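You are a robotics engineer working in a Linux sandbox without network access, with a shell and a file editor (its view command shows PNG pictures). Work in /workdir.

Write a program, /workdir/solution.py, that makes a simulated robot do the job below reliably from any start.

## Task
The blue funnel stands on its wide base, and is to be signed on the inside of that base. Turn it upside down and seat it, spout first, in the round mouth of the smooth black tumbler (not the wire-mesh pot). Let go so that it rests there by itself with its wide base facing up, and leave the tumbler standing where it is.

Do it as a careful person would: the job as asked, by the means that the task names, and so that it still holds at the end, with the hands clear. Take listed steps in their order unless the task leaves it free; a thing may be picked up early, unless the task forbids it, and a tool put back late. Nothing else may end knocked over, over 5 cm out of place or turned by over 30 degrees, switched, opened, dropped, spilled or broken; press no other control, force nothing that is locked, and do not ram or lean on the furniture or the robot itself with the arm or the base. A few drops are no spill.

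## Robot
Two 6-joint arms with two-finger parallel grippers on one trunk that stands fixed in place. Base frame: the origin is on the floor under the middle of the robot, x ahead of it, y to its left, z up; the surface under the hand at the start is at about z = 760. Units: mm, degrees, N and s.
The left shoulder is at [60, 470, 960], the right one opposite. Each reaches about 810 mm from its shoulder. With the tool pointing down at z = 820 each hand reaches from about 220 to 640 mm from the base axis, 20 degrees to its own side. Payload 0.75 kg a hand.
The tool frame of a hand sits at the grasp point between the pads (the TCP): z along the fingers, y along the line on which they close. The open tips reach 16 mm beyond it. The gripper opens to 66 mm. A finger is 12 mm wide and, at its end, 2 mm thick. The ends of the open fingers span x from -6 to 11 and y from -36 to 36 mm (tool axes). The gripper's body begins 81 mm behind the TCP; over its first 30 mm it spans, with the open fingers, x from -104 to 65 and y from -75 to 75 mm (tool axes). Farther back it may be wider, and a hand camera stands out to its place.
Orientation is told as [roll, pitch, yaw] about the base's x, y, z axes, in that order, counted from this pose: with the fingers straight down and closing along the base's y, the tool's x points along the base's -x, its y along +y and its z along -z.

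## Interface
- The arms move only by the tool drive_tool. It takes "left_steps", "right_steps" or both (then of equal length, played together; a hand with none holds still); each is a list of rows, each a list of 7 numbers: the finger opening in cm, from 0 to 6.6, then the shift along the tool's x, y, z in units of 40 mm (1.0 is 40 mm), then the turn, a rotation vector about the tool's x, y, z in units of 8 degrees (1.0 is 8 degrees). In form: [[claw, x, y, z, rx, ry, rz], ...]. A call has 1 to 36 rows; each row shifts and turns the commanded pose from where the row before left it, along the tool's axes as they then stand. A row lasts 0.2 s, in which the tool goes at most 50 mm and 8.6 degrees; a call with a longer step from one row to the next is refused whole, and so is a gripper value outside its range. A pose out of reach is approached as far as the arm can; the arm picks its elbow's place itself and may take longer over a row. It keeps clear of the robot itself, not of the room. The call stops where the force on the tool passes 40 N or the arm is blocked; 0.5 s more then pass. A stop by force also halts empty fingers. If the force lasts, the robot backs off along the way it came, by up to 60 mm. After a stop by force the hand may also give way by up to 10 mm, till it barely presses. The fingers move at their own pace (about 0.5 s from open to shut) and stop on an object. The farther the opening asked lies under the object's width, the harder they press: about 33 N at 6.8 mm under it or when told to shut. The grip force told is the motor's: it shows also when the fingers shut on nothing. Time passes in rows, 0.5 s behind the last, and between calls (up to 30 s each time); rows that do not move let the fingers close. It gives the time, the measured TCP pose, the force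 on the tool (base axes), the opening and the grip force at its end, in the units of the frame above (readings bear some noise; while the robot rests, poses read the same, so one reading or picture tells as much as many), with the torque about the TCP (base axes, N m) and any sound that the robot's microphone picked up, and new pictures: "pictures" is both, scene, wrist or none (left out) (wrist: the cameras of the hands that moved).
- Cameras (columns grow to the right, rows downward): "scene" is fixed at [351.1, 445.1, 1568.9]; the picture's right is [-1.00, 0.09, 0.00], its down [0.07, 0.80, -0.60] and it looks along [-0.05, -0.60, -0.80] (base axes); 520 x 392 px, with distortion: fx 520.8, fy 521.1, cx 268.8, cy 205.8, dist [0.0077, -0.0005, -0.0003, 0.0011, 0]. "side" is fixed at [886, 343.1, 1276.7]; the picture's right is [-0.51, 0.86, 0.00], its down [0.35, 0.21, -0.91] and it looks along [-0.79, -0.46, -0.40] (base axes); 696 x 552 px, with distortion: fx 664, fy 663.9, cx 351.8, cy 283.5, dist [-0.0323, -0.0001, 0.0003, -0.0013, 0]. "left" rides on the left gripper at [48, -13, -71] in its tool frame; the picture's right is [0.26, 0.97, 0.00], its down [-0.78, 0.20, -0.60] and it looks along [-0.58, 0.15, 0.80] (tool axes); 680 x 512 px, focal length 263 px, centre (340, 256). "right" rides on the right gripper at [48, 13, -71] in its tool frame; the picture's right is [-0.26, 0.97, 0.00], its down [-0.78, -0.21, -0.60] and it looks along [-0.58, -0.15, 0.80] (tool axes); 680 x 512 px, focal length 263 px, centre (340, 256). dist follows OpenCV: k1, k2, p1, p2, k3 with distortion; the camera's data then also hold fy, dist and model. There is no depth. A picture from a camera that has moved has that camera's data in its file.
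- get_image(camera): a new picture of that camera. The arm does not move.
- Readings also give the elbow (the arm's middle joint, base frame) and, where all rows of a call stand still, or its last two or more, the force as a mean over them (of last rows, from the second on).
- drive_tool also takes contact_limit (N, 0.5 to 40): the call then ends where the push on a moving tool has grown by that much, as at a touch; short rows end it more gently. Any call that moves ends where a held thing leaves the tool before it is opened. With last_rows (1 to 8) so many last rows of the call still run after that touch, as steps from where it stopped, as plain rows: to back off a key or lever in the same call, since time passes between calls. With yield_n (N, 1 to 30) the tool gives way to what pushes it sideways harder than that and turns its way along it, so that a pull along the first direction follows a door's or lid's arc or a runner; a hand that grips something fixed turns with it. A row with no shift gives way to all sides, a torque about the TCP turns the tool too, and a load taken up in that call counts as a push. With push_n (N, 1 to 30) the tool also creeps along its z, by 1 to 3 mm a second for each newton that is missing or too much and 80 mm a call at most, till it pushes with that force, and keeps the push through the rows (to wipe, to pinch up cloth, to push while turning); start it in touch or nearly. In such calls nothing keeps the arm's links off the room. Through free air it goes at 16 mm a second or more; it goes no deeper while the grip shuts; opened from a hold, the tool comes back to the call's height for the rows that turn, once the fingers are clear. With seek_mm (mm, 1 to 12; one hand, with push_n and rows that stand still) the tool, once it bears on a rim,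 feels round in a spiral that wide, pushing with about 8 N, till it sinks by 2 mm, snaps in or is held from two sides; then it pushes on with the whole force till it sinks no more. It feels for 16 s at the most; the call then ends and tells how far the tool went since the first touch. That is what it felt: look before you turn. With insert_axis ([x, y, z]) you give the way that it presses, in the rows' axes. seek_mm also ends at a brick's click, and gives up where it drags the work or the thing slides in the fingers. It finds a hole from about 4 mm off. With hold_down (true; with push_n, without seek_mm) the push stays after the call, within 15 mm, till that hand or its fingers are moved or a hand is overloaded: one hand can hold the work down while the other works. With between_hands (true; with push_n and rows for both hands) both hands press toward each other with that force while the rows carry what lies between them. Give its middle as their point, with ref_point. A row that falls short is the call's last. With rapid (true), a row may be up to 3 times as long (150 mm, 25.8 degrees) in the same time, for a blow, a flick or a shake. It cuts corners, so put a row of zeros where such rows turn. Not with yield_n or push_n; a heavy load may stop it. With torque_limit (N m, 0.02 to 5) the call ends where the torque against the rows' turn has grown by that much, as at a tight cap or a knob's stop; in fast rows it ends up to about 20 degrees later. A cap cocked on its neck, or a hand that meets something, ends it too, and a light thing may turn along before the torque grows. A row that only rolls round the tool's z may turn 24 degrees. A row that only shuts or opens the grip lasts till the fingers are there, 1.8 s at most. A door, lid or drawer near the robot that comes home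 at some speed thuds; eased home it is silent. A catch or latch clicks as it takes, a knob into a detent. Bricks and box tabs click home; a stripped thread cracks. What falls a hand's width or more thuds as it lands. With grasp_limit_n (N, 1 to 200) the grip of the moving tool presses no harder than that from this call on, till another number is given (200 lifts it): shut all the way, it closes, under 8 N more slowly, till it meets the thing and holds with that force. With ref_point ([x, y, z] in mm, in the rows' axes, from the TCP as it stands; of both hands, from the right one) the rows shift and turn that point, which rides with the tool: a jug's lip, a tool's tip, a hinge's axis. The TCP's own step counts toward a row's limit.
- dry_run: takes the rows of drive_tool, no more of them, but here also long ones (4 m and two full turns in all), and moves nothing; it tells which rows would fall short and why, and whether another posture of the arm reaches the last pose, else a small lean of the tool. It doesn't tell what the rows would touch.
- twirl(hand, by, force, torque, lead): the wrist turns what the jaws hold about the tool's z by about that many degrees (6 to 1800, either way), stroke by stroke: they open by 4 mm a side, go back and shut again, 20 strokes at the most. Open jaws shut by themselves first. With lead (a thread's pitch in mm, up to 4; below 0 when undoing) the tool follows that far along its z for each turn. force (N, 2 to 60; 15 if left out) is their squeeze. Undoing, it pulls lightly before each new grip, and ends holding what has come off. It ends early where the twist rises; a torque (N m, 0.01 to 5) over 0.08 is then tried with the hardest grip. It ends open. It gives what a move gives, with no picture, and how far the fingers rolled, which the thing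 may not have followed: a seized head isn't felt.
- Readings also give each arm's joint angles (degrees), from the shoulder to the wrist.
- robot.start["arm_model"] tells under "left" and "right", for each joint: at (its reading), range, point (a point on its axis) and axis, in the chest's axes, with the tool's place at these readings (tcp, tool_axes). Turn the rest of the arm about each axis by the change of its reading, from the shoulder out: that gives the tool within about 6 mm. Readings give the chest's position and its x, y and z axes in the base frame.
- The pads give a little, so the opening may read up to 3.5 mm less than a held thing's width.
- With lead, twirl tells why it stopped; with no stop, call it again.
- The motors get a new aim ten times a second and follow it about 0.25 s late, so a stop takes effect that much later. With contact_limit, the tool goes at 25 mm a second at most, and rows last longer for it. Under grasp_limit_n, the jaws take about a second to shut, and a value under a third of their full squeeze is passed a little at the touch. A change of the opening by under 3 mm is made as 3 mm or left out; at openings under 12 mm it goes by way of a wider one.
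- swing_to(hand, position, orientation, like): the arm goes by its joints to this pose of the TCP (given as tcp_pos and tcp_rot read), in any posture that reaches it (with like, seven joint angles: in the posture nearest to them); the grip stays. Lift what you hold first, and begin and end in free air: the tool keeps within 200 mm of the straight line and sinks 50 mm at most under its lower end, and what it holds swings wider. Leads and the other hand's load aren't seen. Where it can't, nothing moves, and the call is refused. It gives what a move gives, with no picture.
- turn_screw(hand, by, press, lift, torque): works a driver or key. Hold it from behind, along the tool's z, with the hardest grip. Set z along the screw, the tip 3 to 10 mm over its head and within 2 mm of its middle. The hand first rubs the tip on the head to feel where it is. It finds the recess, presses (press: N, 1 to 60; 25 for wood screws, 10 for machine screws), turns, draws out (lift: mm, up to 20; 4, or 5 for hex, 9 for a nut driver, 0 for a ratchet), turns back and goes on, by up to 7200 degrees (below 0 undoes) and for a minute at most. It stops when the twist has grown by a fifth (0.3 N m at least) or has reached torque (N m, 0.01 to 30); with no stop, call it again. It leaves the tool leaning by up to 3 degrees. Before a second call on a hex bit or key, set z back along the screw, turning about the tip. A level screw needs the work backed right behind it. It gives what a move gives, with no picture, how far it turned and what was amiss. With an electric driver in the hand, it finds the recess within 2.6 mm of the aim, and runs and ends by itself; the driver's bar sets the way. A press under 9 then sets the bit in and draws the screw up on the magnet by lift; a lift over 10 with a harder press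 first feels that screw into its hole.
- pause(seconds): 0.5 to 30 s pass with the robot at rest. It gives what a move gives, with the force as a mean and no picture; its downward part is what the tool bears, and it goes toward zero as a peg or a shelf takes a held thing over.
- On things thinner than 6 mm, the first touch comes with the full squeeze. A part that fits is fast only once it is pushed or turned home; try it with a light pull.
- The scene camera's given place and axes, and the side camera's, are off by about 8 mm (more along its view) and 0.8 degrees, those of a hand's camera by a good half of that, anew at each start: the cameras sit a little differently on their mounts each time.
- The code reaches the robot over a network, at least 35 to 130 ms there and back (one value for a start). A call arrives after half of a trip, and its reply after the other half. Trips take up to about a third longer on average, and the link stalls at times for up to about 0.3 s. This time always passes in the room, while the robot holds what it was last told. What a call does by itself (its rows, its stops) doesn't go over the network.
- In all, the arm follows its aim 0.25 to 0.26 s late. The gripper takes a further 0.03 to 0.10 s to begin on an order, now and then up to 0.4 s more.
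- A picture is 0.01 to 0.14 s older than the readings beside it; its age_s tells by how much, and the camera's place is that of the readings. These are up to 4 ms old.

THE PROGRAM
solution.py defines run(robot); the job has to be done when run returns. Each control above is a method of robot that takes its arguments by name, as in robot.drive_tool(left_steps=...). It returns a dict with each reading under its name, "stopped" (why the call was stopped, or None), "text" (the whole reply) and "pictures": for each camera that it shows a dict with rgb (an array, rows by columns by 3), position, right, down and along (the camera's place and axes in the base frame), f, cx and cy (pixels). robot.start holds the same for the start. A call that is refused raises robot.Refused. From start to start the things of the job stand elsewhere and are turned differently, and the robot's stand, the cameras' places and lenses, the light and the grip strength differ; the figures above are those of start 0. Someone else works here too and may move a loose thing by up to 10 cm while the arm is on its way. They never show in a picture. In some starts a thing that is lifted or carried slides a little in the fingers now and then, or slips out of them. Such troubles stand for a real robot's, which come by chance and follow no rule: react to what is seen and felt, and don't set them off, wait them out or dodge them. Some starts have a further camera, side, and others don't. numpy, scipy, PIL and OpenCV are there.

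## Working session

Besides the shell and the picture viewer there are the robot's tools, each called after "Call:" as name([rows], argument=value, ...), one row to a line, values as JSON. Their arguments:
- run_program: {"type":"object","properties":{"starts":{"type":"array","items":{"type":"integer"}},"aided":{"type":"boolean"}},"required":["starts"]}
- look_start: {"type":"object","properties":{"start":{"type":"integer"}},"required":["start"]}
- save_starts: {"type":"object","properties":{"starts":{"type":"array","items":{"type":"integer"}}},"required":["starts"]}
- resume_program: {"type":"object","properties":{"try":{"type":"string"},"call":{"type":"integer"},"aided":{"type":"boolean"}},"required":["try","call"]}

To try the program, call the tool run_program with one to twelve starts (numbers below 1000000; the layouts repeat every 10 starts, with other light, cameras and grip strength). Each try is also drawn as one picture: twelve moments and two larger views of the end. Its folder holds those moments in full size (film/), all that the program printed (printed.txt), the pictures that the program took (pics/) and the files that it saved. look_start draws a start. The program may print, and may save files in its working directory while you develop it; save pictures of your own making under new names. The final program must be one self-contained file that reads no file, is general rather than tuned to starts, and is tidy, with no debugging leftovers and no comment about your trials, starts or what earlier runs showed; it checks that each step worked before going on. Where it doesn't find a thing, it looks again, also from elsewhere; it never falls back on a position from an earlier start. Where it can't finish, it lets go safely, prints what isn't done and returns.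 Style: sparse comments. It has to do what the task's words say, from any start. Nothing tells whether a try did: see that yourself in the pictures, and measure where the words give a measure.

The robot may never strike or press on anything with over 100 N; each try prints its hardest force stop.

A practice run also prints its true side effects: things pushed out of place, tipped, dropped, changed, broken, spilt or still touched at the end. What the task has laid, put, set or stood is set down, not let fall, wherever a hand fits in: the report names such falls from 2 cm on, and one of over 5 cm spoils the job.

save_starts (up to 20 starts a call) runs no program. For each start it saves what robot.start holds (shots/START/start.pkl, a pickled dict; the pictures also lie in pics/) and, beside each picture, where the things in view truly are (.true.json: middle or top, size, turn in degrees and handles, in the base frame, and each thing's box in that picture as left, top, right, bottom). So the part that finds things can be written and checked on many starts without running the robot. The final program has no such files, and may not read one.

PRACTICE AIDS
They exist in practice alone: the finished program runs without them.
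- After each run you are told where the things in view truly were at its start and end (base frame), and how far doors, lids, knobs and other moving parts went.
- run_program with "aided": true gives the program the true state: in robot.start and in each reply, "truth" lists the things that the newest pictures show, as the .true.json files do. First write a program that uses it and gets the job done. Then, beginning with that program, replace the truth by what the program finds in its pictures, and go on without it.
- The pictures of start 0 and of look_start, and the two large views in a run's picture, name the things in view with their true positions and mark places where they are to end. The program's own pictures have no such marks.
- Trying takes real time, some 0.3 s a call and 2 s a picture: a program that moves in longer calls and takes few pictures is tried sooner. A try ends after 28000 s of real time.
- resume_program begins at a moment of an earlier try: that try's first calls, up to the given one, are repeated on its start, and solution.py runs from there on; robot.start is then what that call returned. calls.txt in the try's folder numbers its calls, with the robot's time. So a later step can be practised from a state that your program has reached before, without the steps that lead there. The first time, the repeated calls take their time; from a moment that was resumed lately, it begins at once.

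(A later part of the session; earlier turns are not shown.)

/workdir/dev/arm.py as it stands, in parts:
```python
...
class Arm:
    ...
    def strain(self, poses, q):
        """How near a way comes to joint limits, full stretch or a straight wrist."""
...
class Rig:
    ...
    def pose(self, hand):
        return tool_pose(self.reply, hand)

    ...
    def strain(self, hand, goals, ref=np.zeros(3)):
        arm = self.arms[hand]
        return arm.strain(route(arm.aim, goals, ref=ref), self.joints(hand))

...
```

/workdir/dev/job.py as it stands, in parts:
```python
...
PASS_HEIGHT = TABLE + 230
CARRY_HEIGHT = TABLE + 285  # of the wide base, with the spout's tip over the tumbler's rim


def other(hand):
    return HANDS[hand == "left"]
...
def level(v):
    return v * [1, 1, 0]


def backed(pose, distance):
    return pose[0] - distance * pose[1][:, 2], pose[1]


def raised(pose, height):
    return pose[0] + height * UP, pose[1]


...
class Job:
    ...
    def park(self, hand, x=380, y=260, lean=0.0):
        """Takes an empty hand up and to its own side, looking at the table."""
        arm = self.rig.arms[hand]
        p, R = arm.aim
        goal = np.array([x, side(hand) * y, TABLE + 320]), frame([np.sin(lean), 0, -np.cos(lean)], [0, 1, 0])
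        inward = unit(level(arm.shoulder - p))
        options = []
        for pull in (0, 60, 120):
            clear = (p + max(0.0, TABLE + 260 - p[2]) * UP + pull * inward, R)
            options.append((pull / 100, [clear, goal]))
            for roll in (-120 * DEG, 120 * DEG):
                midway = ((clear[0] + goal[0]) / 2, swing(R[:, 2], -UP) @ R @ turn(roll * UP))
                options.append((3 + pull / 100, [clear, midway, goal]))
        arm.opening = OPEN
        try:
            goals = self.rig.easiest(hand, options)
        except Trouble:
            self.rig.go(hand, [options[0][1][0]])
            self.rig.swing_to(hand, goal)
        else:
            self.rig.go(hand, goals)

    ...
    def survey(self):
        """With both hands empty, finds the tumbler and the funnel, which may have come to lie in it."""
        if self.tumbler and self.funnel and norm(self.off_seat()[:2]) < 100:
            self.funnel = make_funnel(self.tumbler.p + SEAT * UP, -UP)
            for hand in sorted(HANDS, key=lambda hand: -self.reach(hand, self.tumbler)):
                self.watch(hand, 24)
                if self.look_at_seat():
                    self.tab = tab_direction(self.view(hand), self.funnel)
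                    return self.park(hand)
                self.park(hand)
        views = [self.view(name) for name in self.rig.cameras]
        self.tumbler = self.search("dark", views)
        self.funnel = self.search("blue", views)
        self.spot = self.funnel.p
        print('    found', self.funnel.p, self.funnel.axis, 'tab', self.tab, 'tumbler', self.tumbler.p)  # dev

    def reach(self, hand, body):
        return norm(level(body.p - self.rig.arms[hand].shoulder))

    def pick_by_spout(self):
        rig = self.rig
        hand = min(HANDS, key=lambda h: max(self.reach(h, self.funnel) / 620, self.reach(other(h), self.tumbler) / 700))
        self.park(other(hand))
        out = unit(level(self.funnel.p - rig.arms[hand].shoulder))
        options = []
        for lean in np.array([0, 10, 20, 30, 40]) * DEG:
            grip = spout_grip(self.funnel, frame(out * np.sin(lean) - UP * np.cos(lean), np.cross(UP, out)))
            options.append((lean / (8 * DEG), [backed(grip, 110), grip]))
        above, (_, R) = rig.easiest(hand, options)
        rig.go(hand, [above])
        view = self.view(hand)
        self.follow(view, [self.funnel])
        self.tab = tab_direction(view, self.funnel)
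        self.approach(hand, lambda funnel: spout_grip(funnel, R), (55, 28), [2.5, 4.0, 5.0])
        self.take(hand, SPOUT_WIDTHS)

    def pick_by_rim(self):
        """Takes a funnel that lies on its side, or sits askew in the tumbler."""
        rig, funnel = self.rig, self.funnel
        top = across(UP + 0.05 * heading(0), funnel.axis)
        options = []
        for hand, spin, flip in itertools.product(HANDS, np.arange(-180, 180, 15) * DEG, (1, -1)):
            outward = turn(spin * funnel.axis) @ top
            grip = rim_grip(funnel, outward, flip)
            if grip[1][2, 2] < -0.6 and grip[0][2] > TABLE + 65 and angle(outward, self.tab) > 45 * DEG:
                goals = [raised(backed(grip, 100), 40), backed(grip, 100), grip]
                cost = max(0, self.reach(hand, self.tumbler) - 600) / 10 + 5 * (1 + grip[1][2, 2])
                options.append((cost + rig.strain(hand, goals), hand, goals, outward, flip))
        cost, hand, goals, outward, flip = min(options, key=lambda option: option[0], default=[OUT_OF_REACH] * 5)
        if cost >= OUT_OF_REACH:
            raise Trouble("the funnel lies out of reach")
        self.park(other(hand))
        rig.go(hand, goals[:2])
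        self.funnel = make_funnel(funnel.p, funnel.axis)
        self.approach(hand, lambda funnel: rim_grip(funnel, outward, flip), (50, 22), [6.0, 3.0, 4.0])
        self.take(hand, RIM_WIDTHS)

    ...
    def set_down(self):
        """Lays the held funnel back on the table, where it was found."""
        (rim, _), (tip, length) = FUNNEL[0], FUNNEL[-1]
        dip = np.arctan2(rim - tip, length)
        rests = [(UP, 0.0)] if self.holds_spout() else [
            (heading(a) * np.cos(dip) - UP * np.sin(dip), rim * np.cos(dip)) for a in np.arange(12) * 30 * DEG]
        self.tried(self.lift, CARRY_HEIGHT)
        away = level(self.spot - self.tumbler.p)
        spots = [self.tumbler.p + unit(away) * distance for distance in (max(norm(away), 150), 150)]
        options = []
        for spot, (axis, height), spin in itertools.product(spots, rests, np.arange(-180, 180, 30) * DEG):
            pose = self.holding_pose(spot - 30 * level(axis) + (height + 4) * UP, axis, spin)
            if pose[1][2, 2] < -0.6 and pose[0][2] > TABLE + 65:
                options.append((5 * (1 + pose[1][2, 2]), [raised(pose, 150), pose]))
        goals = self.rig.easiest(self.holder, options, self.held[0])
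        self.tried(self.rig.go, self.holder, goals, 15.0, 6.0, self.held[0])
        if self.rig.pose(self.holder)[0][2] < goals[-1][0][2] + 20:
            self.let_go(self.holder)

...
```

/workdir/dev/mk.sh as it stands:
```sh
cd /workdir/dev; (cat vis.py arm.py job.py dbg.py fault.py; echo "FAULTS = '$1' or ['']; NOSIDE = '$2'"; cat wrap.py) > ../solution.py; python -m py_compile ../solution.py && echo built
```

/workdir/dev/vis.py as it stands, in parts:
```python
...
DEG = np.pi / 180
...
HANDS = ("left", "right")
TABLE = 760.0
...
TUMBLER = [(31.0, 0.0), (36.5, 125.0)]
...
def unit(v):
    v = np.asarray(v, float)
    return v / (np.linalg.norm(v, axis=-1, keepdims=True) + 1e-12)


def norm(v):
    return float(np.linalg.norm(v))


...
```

Call:
run_program(starts=[9000,9016,9023,9037])

```text
start 9000: the program ran to its end; ended at 95 s after 80 calls; force stops 0; side effects: none; picture: runs/018_start9000/film.png
truly, at the start (base frame, mm): funnel middle [421.0, 122.0, 822.0], turned -78.0 degrees; black tumbler middle [430.0, -50.0, 823.0], turned 90.0 degrees; spare slat middle [555.0, 270.0, 762.0], turned 91.0 degrees; scrap board middle [615.0, 270.0, 766.0], turned 88.0 degrees; pencil middle [390.0, 510.0, 764.0], turned 110.0 degrees; bamboo skewer middle [674.0, 260.0, 761.0], turned 90.0 degrees
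truly, at the end (base frame, mm): funnel middle [438.0, -53.0, 863.0], turned -21.0 degrees; black tumbler middle [430.0, -50.0, 823.0], turned 90.0 degrees; stapler arm middle [585.0, -278.0, 801.0], turned to -0.0 degrees (shut 0.0, open 9.0); spare slat middle [555.0, 270.0, 762.0], turned 91.0 degrees; stapler middle [585.0, -280.0, 776.0], turned 98.0 degrees; scrap board middle [615.0, 270.0, 766.0], turned 88.0 degrees; glue nozzle cap middle [675.0, -430.0, 896.0], turned -110.0 degrees; pencil middle [390.0, 510.0, 764.0], turned 110.0 degrees; binder clip handle middle [662.0, -189.0, 779.0], turned to -0.0 degrees (shut 0.0, open 42.0); marker pen middle [461.0, 545.0, 769.0], turned -76.0 degrees; binder clip middle [664.0, -188.0, 767.0], turned 110.0 degrees; bamboo skewer middle [674.0, 260.0, 761.0], turned 90.0 degrees; white glue bottle middle [675.0, -430.0, 823.0], turned -110.0 degrees; bamboo skewer middle [689.0, 241.0, 761.0], turned 89.0 degrees
truly, parts that move: binder clip handle turns from 0 (shut) to 42 (open) degrees: -0 at the start, -0 to -0 on the way, -0 at the end; stapler arm turns from 0 (shut) to 9 (open) degrees: -0 at the start, -0 to -0 on the way, -0 at the end; binder clip handle turns from 0 (shut) to 42 (open) degrees: -0 at the start, -0 to -0 on the way, -0 at the end; binder clip handle turns from 0 (shut) to 42 (open) degrees: -0 at the start, -0 to -0 on the way, -0 at the end; left glasses arm turns from 0 (shut) to 72 (open) degrees: 0 at the start, 0 to 0 on the way, 0 at the end
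The funnel rests in the tumbler.

start 9016: the program ran to its end; ended at 86 s after 73 calls; force stops 0; side effects: none; picture: runs/018_start9016/film.png
truly, at the start (base frame, mm): funnel middle [329.0, 170.0, 822.0], turned -122.0 degrees; black tumbler middle [430.0, 0.0, 823.0], turned 90.0 degrees; spare slat middle [555.0, 320.0, 762.0], turned 91.0 degrees; scrap board middle [615.0, 320.0, 766.0], turned 88.0 degrees; stapler arm middle [585.0, -229.0, 801.0], turned to -0.0 degrees (shut 0.0, open 9.0)
truly, at the end (base frame, mm): funnel middle [439.0, 8.0, 864.0], turned 36.0 degrees; black tumbler middle [430.0, 0.0, 823.0], turned 90.0 degrees; stapler arm middle [585.0, -229.0, 801.0], turned to -0.0 degrees (shut 0.0, open 9.0); spare slat middle [555.0, 320.0, 762.0], turned 91.0 degrees; glue nozzle cap middle [675.0, -380.0, 896.0], turned -110.0 degrees; stapler middle [585.0, -230.0, 776.0], turned 98.0 degrees; scrap board middle [615.0, 320.0, 766.0], turned 88.0 degrees; white glue bottle middle [675.0, -380.0, 823.0], turned -110.0 degrees; bone folder middle [555.0, -465.0, 763.0], turned 96.0 degrees; pencil middle [390.0, 560.0, 764.0], turned 110.0 degrees; bamboo skewer middle [674.0, 309.0, 761.0], turned 90.0 degrees; binder clip handle middle [662.0, -139.0, 779.0], turned to -0.0 degrees (shut 0.0, open 42.0); bamboo skewer middle [689.0, 291.0, 761.0], turned 89.0 degrees; binder clip middle [664.0, -139.0, 767.0], turned 110.0 degrees; eraser middle [690.0, -280.0, 766.0], turned 120.0 degrees; bamboo skewer middle [704.0, 292.0, 761.0], turned 89.0 degrees
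truly, parts that move: stapler arm turns from 0 (shut) to 9 (open) degrees: -0 at the start, -0 to -0 on the way, -0 at the end; binder clip handle turns from 0 (shut) to 42 (open) degrees: -0 at the start, -0 to -0 on the way, -0 at the end; left glasses arm turns from 0 (shut) to 72 (open) degrees: 0 at the start, 0 to 0 on the way, 0 at the end; binder clip handle turns from 0 (shut) to 42 (open) degrees: -0 at the start, -0 to -0 on the way, -0 at the end; binder clip handle turns from 0 (shut) to 42 (open) degrees: -0 at the start, -0 to -0 on the way, -0 at the end
The funnel rests in the tumbler.

start 9023: the program ran to its end; ended at 184 s after 136 calls; force stops 0; side effects: none; picture: runs/018_start9023/film.png
truly, at the start (base frame, mm): funnel middle [402.0, 79.0, 822.0], turned 13.0 degrees; black tumbler middle [480.0, -100.0, 823.0], turned 90.0 degrees; spare slat middle [605.0, 220.0, 762.0], turned 91.0 degrees; pencil middle [440.0, 460.0, 764.0], turned 110.0 degrees
truly, at the end (base frame, mm): funnel middle [484.0, 171.0, 785.0], turned 128.0 degrees; black tumbler middle [480.0, -101.0, 823.0], turned 101.0 degrees; pencil middle [440.0, 460.0, 764.0], turned 110.0 degrees; spare slat middle [605.0, 220.0, 762.0], turned 91.0 degrees; stapler arm middle [635.0, -329.0, 801.0], turned to -0.0 degrees (shut 0.0, open 9.0); marker pen middle [511.0, 495.0, 769.0], turned -76.0 degrees; stapler middle [635.0, -330.0, 776.0], turned 98.0 degrees; scrap board middle [665.0, 220.0, 766.0], turned 88.0 degrees; marker cap middle [499.0, 544.0, 769.0], turned -76.0 degrees; sanding block middle [630.0, 480.0, 775.0], turned 105.0 degrees
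truly, parts that move: stapler arm turns from 0 (shut) to 9 (open) degrees: -0 at the start, -0 to -0 on the way, -0 at the end; binder clip handle turns from 0 (shut) to 42 (open) degrees: -0 at the start, -0 to -0 on the way, -0 at the end; binder clip handle turns from 0 (shut) to 42 (open) degrees: -0 at the start, -0 to -0 on the way, -0 at the end; binder clip handle turns from 0 (shut) to 42 (open) degrees: -0 at the start, -0 to -0 on the way, -0 at the end; left glasses arm turns from 0 (shut) to 72 (open) degrees: 0 at the start, 0 to 0 on the way, 0 at the end
#10 rightTrouble: the funnel has moved
#49 leftTrouble: out of the left arm's reach
#51 leftTrouble: out of the left arm's reach
#53 leftTrouble: out of the left arm's reach
#55 leftTrouble: out of the left arm's reach
#76 leftTrouble: out of the left arm's reach
#80 leftTrouble: out of the left arm's reach
#82 leftTrouble: out of the left arm's reach
#84 leftTrouble: out of the left arm's reach
#105 leftTrouble: out of the left arm's reach
#109 leftTrouble: out of the left arm's reach
#130 leftTrouble: out of the left arm's reach
Not done: the funnel was not seen to rest in the tumbler.

start 9037: the program ran to its end; ended at 84 s after 70 calls; force stops 0; side effects: none; picture: runs/018_start9037/film.png
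truly, at the start (base frame, mm): funnel middle [456.0, 152.0, 822.0], turned 104.0 degrees; black tumbler middle [430.0, -50.0, 823.0], turned 90.0 degrees
truly, at the end (base frame, mm): funnel middle [420.0, -50.0, 863.0], turned -175.0 degrees; black tumbler middle [430.0, -50.0, 823.0], turned 90.0 degrees; stapler arm middle [585.0, -278.0, 801.0], turned to -0.0 degrees (shut 0.0, open 9.0); spare slat middle [555.0, 270.0, 762.0], turned 91.0 degrees; stapler middle [585.0, -280.0, 776.0], turned 98.0 degrees; glue nozzle cap middle [675.0, -430.0, 896.0], turned -110.0 degrees; scrap board middle [615.0, 270.0, 766.0], turned 88.0 degrees; pencil middle [390.0, 510.0, 764.0], turned 110.0 degrees; binder clip handle middle [662.0, -189.0, 779.0], turned to -0.0 degrees (shut 0.0, open 42.0); marker pen middle [461.0, 545.0, 769.0], turned -76.0 degrees; binder clip middle [664.0, -188.0, 767.0], turned 110.0 degrees; white glue bottle middle [675.0, -430.0, 823.0], turned -110.0 degrees; bamboo skewer middle [674.0, 260.0, 761.0], turned 90.0 degrees; binder clip handle middle [705.0, -218.0, 779.0], turned to -0.0 degrees (shut 0.0, open 42.0); bamboo skewer middle [689.0, 241.0, 761.0], turned 89.0 degrees; eraser middle [690.0, -330.0, 766.0], turned 120.0 degrees
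truly, parts that move: binder clip handle turns from 0 (shut) to 42 (open) degrees: -0 at the start, -0 to -0 on the way, -0 at the end; stapler arm turns from 0 (shut) to 9 (open) degrees: -0 at the start, -0 to -0 on the way, -0 at the end; binder clip handle turns from 0 (shut) to 42 (open) degrees: -0 at the start, -0 to -0 on the way, -0 at the end; binder clip handle turns from 0 (shut) to 42 (open) degrees: -0 at the start, -0 to -0 on the way, -0 at the end; left glasses arm turns from 0 (shut) to 72 (open) degrees: 0 at the start, 0 to 0 on the way, 0 at the end
The funnel rests in the tumbler.
```

```bash
cd /workdir/dev; sed -n '/#44 /,/#84 /p' ../runs/018_start9023/full.txt | grep -v "  miss" | cut -c1-175
```

```text
  #43 left  #44 t50.7 r n2 p[494. -36. 990.] q[ 37.  34. 101. 150.  58. -80.] F[2. 0. 3.] gap 66.0/0.0  
  #45 t52.4 r n6 p[461. -92. 964.] q[ 33.  30. 116. 149.  68. -82.] F[12. 10. -8.] gap 66.0/0.0  
  #46 t56.9 r n19 p[ 379. -263. 1082.] q[33.  4. 81.  0. 94. 33.] F[-12. -10. -11.] gap 66.0/0.0  
  #47 left  #48 t58.6 l n5 p[ 503.   36. 1080.] q[33. 28. 63. 49. 54. 27.] F[-7.  4. -8.] gap 3.7/21.9  
  #49 leftTrouble: out of the left arm's reach
  #50 t60.3 r n3 p[ 379. -263. 1082.] q[33.  4. 81.  0. 95. 33.] F[-11.  -8.  -8.] gap 66.0/0.0  
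  #51 leftTrouble: out of the left arm's reach
  #52 t61.9 r n3 p[ 379. -263. 1083.] q[33.  4. 81.  0. 95. 33.] F[-8. -7. -6.] gap 66.0/0.1  
  #53 leftTrouble: out of the left arm's reach
  #54 t63.4 r n3 p[ 379. -262. 1083.] q[33.  4. 81.  0. 95. 33.] F[-7. -6. -5.] gap 66.0/0.0  
  #55 leftTrouble: out of the left arm's reach
  #56 t65.0 r n3 p[ 379. -262. 1083.] q[33.  4. 81.  0. 95. 33.] F[-7. -5. -4.] gap 66.0/0.1  
  #57 t70.3 l n22 p[476.  43. 865.] q[ 53.  37.  83. -43.  34. 138.] F[ 2. -2.  6.] gap 3.7/22.2  
  #58 t72.1 l n2 p[477.  43. 865.] q[ 53.  37.  83. -44.  34. 138.] F[ 2. -0.  1.] gap 65.6/0.0  
  #59 t76.3 l n18 p[ 383.  257. 1071.] q[33.  6. 80.  1. 95. 33.] F[ 8. -5. -2.] gap 65.6/0.0  
  #60 scene  #61 right  #62 left  #63 side    found [482.   85.8 812.6] [ 0.7 -0.6 -0.3] tab [ 0.5  0.8 -0.2] tumbler [480.3 -99.  760. ]
  #64 t80.8 r n3 p[ 380. -262. 1083.] q[33.  4. 80.  0. 95. 33.] F[-4. -2. -1.] gap 66.0/0.2  
  #65 t86.9 l n27 p[420.  69. 930.] q[ 58.  21.  99. -51.  35. -54.] F[ 0. -3.  6.] gap 65.6/0.0  
  #67 t89.0 l n7 p[450.  62. 883.] q[ 54.  30.  91. -42.  34. -66.] F[-7. 10.  2.] gap 65.6/0.1  
  #69 t90.6 l n4 p[468.  54. 866.] q[ 53.  34.  87. -42.  32. -67.] F[-9. 12.  3.] gap 65.6/0.2  
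  #71 t92.2 l n4 p[481.  49. 850.] q[ 52.  38.  84. -42.  31. -67.] F[-8. 10.  4.] gap 65.6/0.0  
  #73 t93.9 l n2 p[482.  48. 851.] q[ 52.  38.  84. -42.  31. -67.] F[-5.  6.  4.] gap 2.4/21.5  
  #74 left  #75 t97.1 l n12 p[ 484.   47. 1060.] q[ 52.  28.  58. -23.  63. -94.] F[-1.  1. -9.] gap 2.4/21.8  
  #76 leftTrouble: out of the left arm's reach
  #77 t98.5 r n3 p[ 380. -262. 1082.] q[33.  4. 80.  0. 95. 33.] F[-2. -1. -0.] gap 66.0/0.0  
  #78 left  #79 t99.9 l n3 p[ 484.   48. 1086.] q[ 51.  28.  53. -22.  67. -96.] F[-6.  6. -9.] gap 2.4/21.9  
  #80 leftTrouble: out of the left arm's reach
  #81 t101.4 r n3 p[ 380. -262. 1082.] q[33.  4. 80.  0. 95. 33.] F[-2. -1.  1.] gap 66.0/0.2  
  #82 leftTrouble: out of the left arm's reach
  #83 t102.8 r n3 p[ 380. -262. 1082.] q[33.  4. 80.  0. 95. 33.] F[-1. -2. -0.] gap 66.0/0.0  
  #84 leftTrouble: out of the left arm's reach
```

View /workdir/runs/018_start9023/film.png

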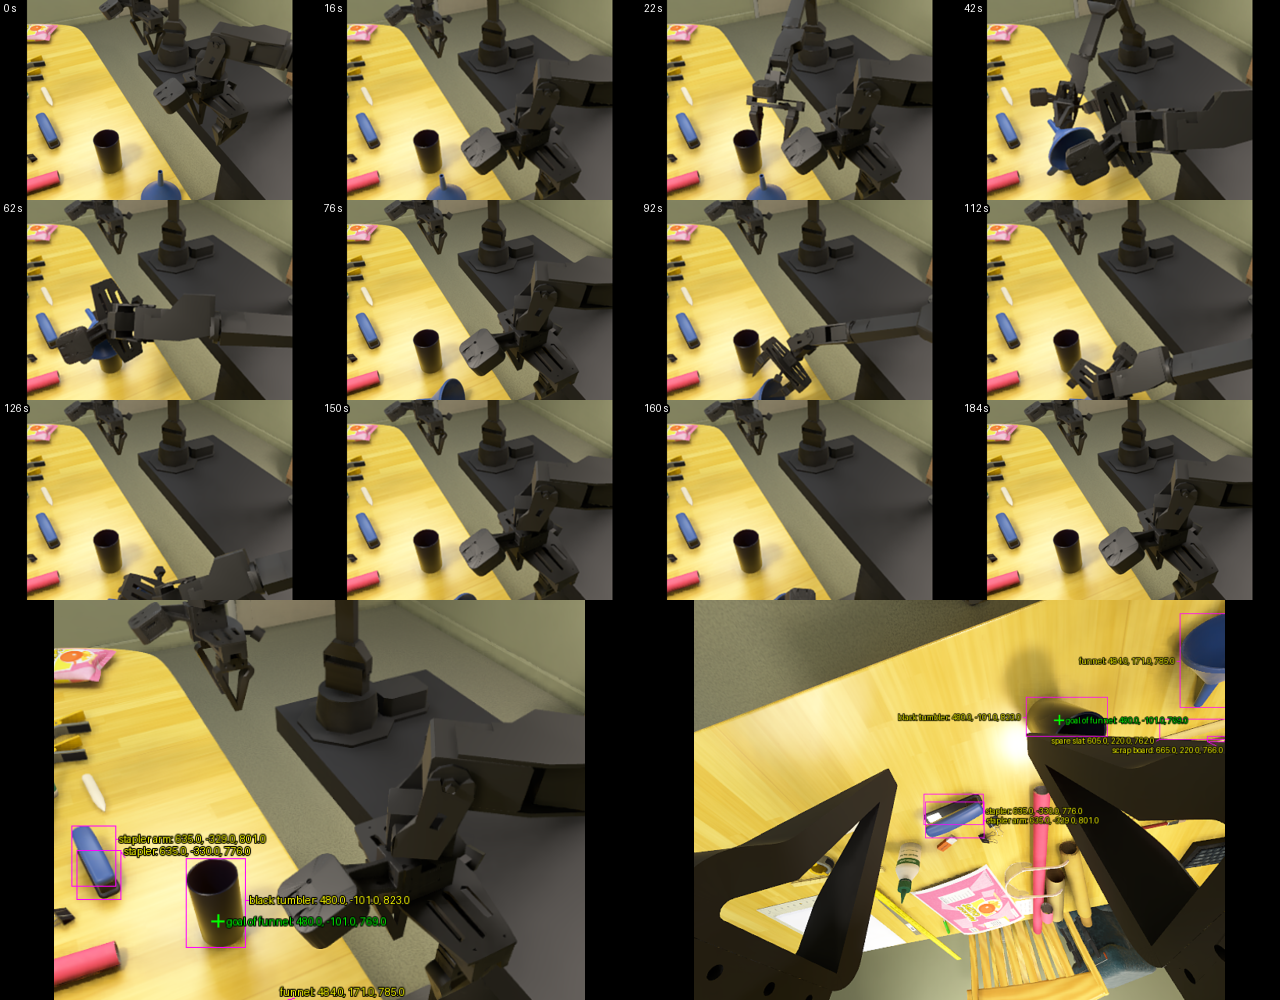

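```bash
cd /workdir/dev; python - <<'EOF'
def sub(s,a,b):
    assert s.count(a)==1,(s.count(a),a); return s.replace(a,b)
s=open('job.py').read()
s=sub(s,"""CARRY_HEIGHT = TABLE + 285  # of the wide base, with the spout's tip over the tumbler's rim
""","""CARRY_HEIGHT = TABLE + 285  # of the wide base, with the spout's tip over the tumbler's rim
HAND_BULK = np.array([*itertools.product(np.linspace(-104, 65, 5), np.linspace(-75, 75, 5), (-81, -130)),
                      *itertools.product([0], (-45, 45), (10, -40))])
""")
s=sub(s,"""        self.spot = self.funnel.p
""","""        if self.spot is None:
            self.spot = self.funnel.p
""")
s=sub(s,"""    def pick_by_spout(self):
""","""    def crowding(self, pose):
        \"\"\"A cost for bringing the hand close to the tumbler.\"\"\"
        P, (radius, height) = HAND_BULK @ pose[1].T + pose[0] - self.tumbler.p, TUMBLER[1]
        room = np.maximum(np.hypot(P[:, 0], P[:, 1]) - radius, P[:, 2] - height).min()
        return (max(0.0, 40 - room) / 10) ** 2

    def pick_by_spout(self):
""")
s=sub(s,"options.append((lean / (8 * DEG), [backed(grip, 110), grip]))","options.append((lean / (8 * DEG) + self.crowding(grip), [backed(grip, 110), grip]))")
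s=sub(s,"""                options.append((cost + rig.strain(hand, goals), hand, goals, outward, flip))
""","""                cost += max(self.crowding(grip), self.crowding(backed(grip, 50))) + rig.strain(hand, goals)
                options.append((cost, hand, goals, outward, flip))
""")
s=sub(s,'''"""Lays the held funnel back on the table, where it was found."""''','''"""Puts the held funnel back near its first place, handy for the arm that is nearer to the tumbler."""''')
s=sub(s,"""        options = []
        for spot, (axis, height), spin in""","""        shoulder = self.rig.arms[min(HANDS, key=lambda hand: self.reach(hand, self.tumbler))].shoulder
        options = []
        for spot, (axis, height), spin in""")
s=sub(s,"""                options.append((5 * (1 + pose[1][2, 2]), [raised(pose, 150), pose]))
""","""                awkward = 8 * (1 - axis @ unit(level(spot - shoulder))) + norm(spot - shoulder) / 30
                options.append((5 * (1 + pose[1][2, 2]) + awkward + self.crowding(pose), [raised(pose, 150), pose]))
""")
open('job.py','w').write(s)
EOF
sh mk.sh H
```

```text
built
```

Call:
run_program(starts=[9023,9043,9054])

```text
start 9023: the program ran to its end; ended at 112 s after 95 calls; force stops 0; side effects: none; picture: runs/019_start9023/film.png
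truly, at the start (base frame, mm): funnel middle [402.0, 79.0, 822.0], turned 13.0 degrees; black tumbler middle [480.0, -100.0, 823.0], turned 90.0 degrees; spare slat middle [605.0, 220.0, 762.0], turned 91.0 degrees; pencil middle [440.0, 460.0, 764.0], turned 110.0 degrees
truly, at the end (base frame, mm): funnel middle [480.0, -89.0, 864.0], turned 88.0 degrees; black tumbler middle [480.0, -100.0, 823.0], turned 90.0 degrees; pencil middle [440.0, 460.0, 764.0], turned 110.0 degrees; stapler arm middle [635.0, -329.0, 801.0], turned to -0.0 degrees (shut 0.0, open 9.0); spare slat middle [605.0, 220.0, 762.0], turned 91.0 degrees; stapler middle [635.0, -330.0, 776.0], turned 98.0 degrees; marker pen middle [511.0, 495.0, 769.0], turned -76.0 degrees; scrap board middle [665.0, 220.0, 766.0], turned 88.0 degrees; marker cap middle [499.0, 544.0, 769.0], turned -76.0 degrees; binder clip handle middle [712.0, -239.0, 779.0], turned to -0.0 degrees (shut 0.0, open 42.0)
truly, parts that move: binder clip handle turns from 0 (shut) to 42 (open) degrees: -0 at the start, -0 to -0 on the way, -0 at the end; stapler arm turns from 0 (shut) to 9 (open) degrees: -0 at the start, -0 to -0 on the way, -0 at the end; left glasses arm turns from 0 (shut) to 72 (open) degrees: 0 at the start, 0 to 0 on the way, 0 at the end; binder clip handle turns from 0 (shut) to 42 (open) degrees: -0 at the start, -0 to -0 on the way, -0 at the end; binder clip handle turns from 0 (shut) to 42 (open) degrees: -0 at the start, -0 to -0 on the way, -0 at the end
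#37 leftTrouble: out of the left arm's reach
#39 leftTrouble: out of the left arm's reach
#41 leftTrouble: out of the left arm's reach
#43 leftTrouble: out of the left arm's reach
The funnel rests in the tumbler.

start 9043: the program ran to its end; ended at 120 s after 101 calls; force stops 0; side effects: none; picture: runs/019_start9043/film.png
truly, at the start (base frame, mm): funnel middle [402.0, 79.0, 822.0], turned 13.0 degrees; black tumbler middle [480.0, -100.0, 823.0], turned 90.0 degrees
truly, at the end (base frame, mm): funnel middle [486.0, -93.0, 863.0], turned 56.0 degrees; black tumbler middle [480.0, -100.0, 823.0], turned 75.0 degrees; pencil middle [440.0, 460.0, 764.0], turned 110.0 degrees; stapler arm middle [635.0, -329.0, 801.0], turned to -0.0 degrees (shut 0.0, open 9.0); spare slat middle [605.0, 220.0, 762.0], turned 91.0 degrees; stapler middle [635.0, -330.0, 776.0], turned 98.0 degrees; marker pen middle [511.0, 495.0, 769.0], turned -76.0 degrees; scrap board middle [665.0, 220.0, 766.0], turned 88.0 degrees; marker cap middle [499.0, 544.0, 769.0], turned -76.0 degrees; binder clip handle middle [712.0, -239.0, 779.0], turned to -0.0 degrees (shut 0.0, open 42.0)
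truly, parts that move: left glasses arm turns from 0 (shut) to 72 (open) degrees: 0 at the start, 0 to 0 on the way, 0 at the end; stapler arm turns from 0 (shut) to 9 (open) degrees: -0 at the start, -0 to -0 on the way, -0 at the end; binder clip handle turns from 0 (shut) to 42 (open) degrees: -0 at the start, -0 to -0 on the way, -0 at the end; binder clip handle turns from 0 (shut) to 42 (open) degrees: -0 at the start, -0 to -0 on the way, -0 at the end; binder clip handle turns from 0 (shut) to 42 (open) degrees: -0 at the start, -0 to -0 on the way, -0 at the end
#38 leftTrouble: out of the left arm's reach
#40 leftTrouble: out of the left arm's reach
#42 leftTrouble: out of the left arm's reach
#44 leftTrouble: out of the left arm's reach
The funnel rests in the tumbler.

start 9054: the program ran to its end; ended at 242 s after 193 calls; force stops 0; side effects: none; picture: runs/019_start9054/film.png
truly, at the start (base frame, mm): funnel middle [366.0, 76.0, 822.0], turned -165.0 degrees; black tumbler middle [430.0, -250.0, 823.0], turned 90.0 degrees; stapler arm middle [585.0, -479.0, 801.0], turned to -0.0 degrees (shut 0.0, open 9.0); stapler middle [585.0, -480.0, 776.0], turned 98.0 degrees; binder clip handle middle [662.0, -389.0, 779.0], turned to -0.0 degrees (shut 0.0, open 42.0); binder clip middle [664.0, -389.0, 767.0], turned 110.0 degrees; spare slat middle [555.0, 70.0, 762.0], turned 91.0 degrees; pencil middle [390.0, 310.0, 764.0], turned 110.0 degrees; binder clip handle middle [705.0, -418.0, 779.0], turned to -0.0 degrees (shut 0.0, open 42.0); binder clip middle [704.0, -416.0, 767.0], turned -170.0 degrees
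truly, at the end (base frame, mm): funnel middle [435.0, -121.0, 799.0], turned -86.0 degrees; black tumbler middle [430.0, -250.0, 823.0], turned 90.0 degrees; pencil middle [390.0, 310.0, 764.0], turned 110.0 degrees; marker pen middle [461.0, 345.0, 769.0], turned -76.0 degrees; marker cap middle [449.0, 394.0, 769.0], turned -76.0 degrees; sanding block middle [580.0, 330.0, 775.0], turned 105.0 degrees; stapler arm middle [585.0, -479.0, 801.0], turned to -0.0 degrees (shut 0.0, open 9.0); spare slat middle [555.0, 70.0, 762.0], turned 91.0 degrees; stapler middle [585.0, -480.0, 776.0], turned 98.0 degrees; binder clip handle middle [662.0, -389.0, 779.0], turned to -0.0 degrees (shut 0.0, open 42.0); scrap board middle [615.0, 70.0, 766.0], turned 88.0 degrees; binder clip middle [664.0, -389.0, 767.0], turned 110.0 degrees
truly, parts that move: stapler arm turns from 0 (shut) to 9 (open) degrees: -0 at the start, -0 to -0 on the way, -0 at the end; binder clip handle turns from 0 (shut) to 42 (open) degrees: -0 at the start, -0 to -0 on the way, -0 at the end; binder clip handle turns from 0 (shut) to 42 (open) degrees: -0 at the start, -0 to -0 on the way, -0 at the end; binder clip handle turns from 0 (shut) to 42 (open) degrees: -0 at the start, -0 to -0 on the way, -0 at the end
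#37 leftTrouble: out of the left arm's reach
#39 leftTrouble: out of the left arm's reach
#41 leftTrouble: out of the left arm's reach
#43 leftTrouble: out of the left arm's reach
Trouble: the right hand missed its grip
Trouble: the right hand missed its grip
Trouble: the right hand missed its grip
Trouble: the right hand missed its grip
Trouble: the right hand missed its grip
Trouble: the right hand missed its grip
Trouble: the right hand missed its grip
Trouble: the right hand missed its grip
Not done: the funnel was not seen to rest in the tumbler.
```

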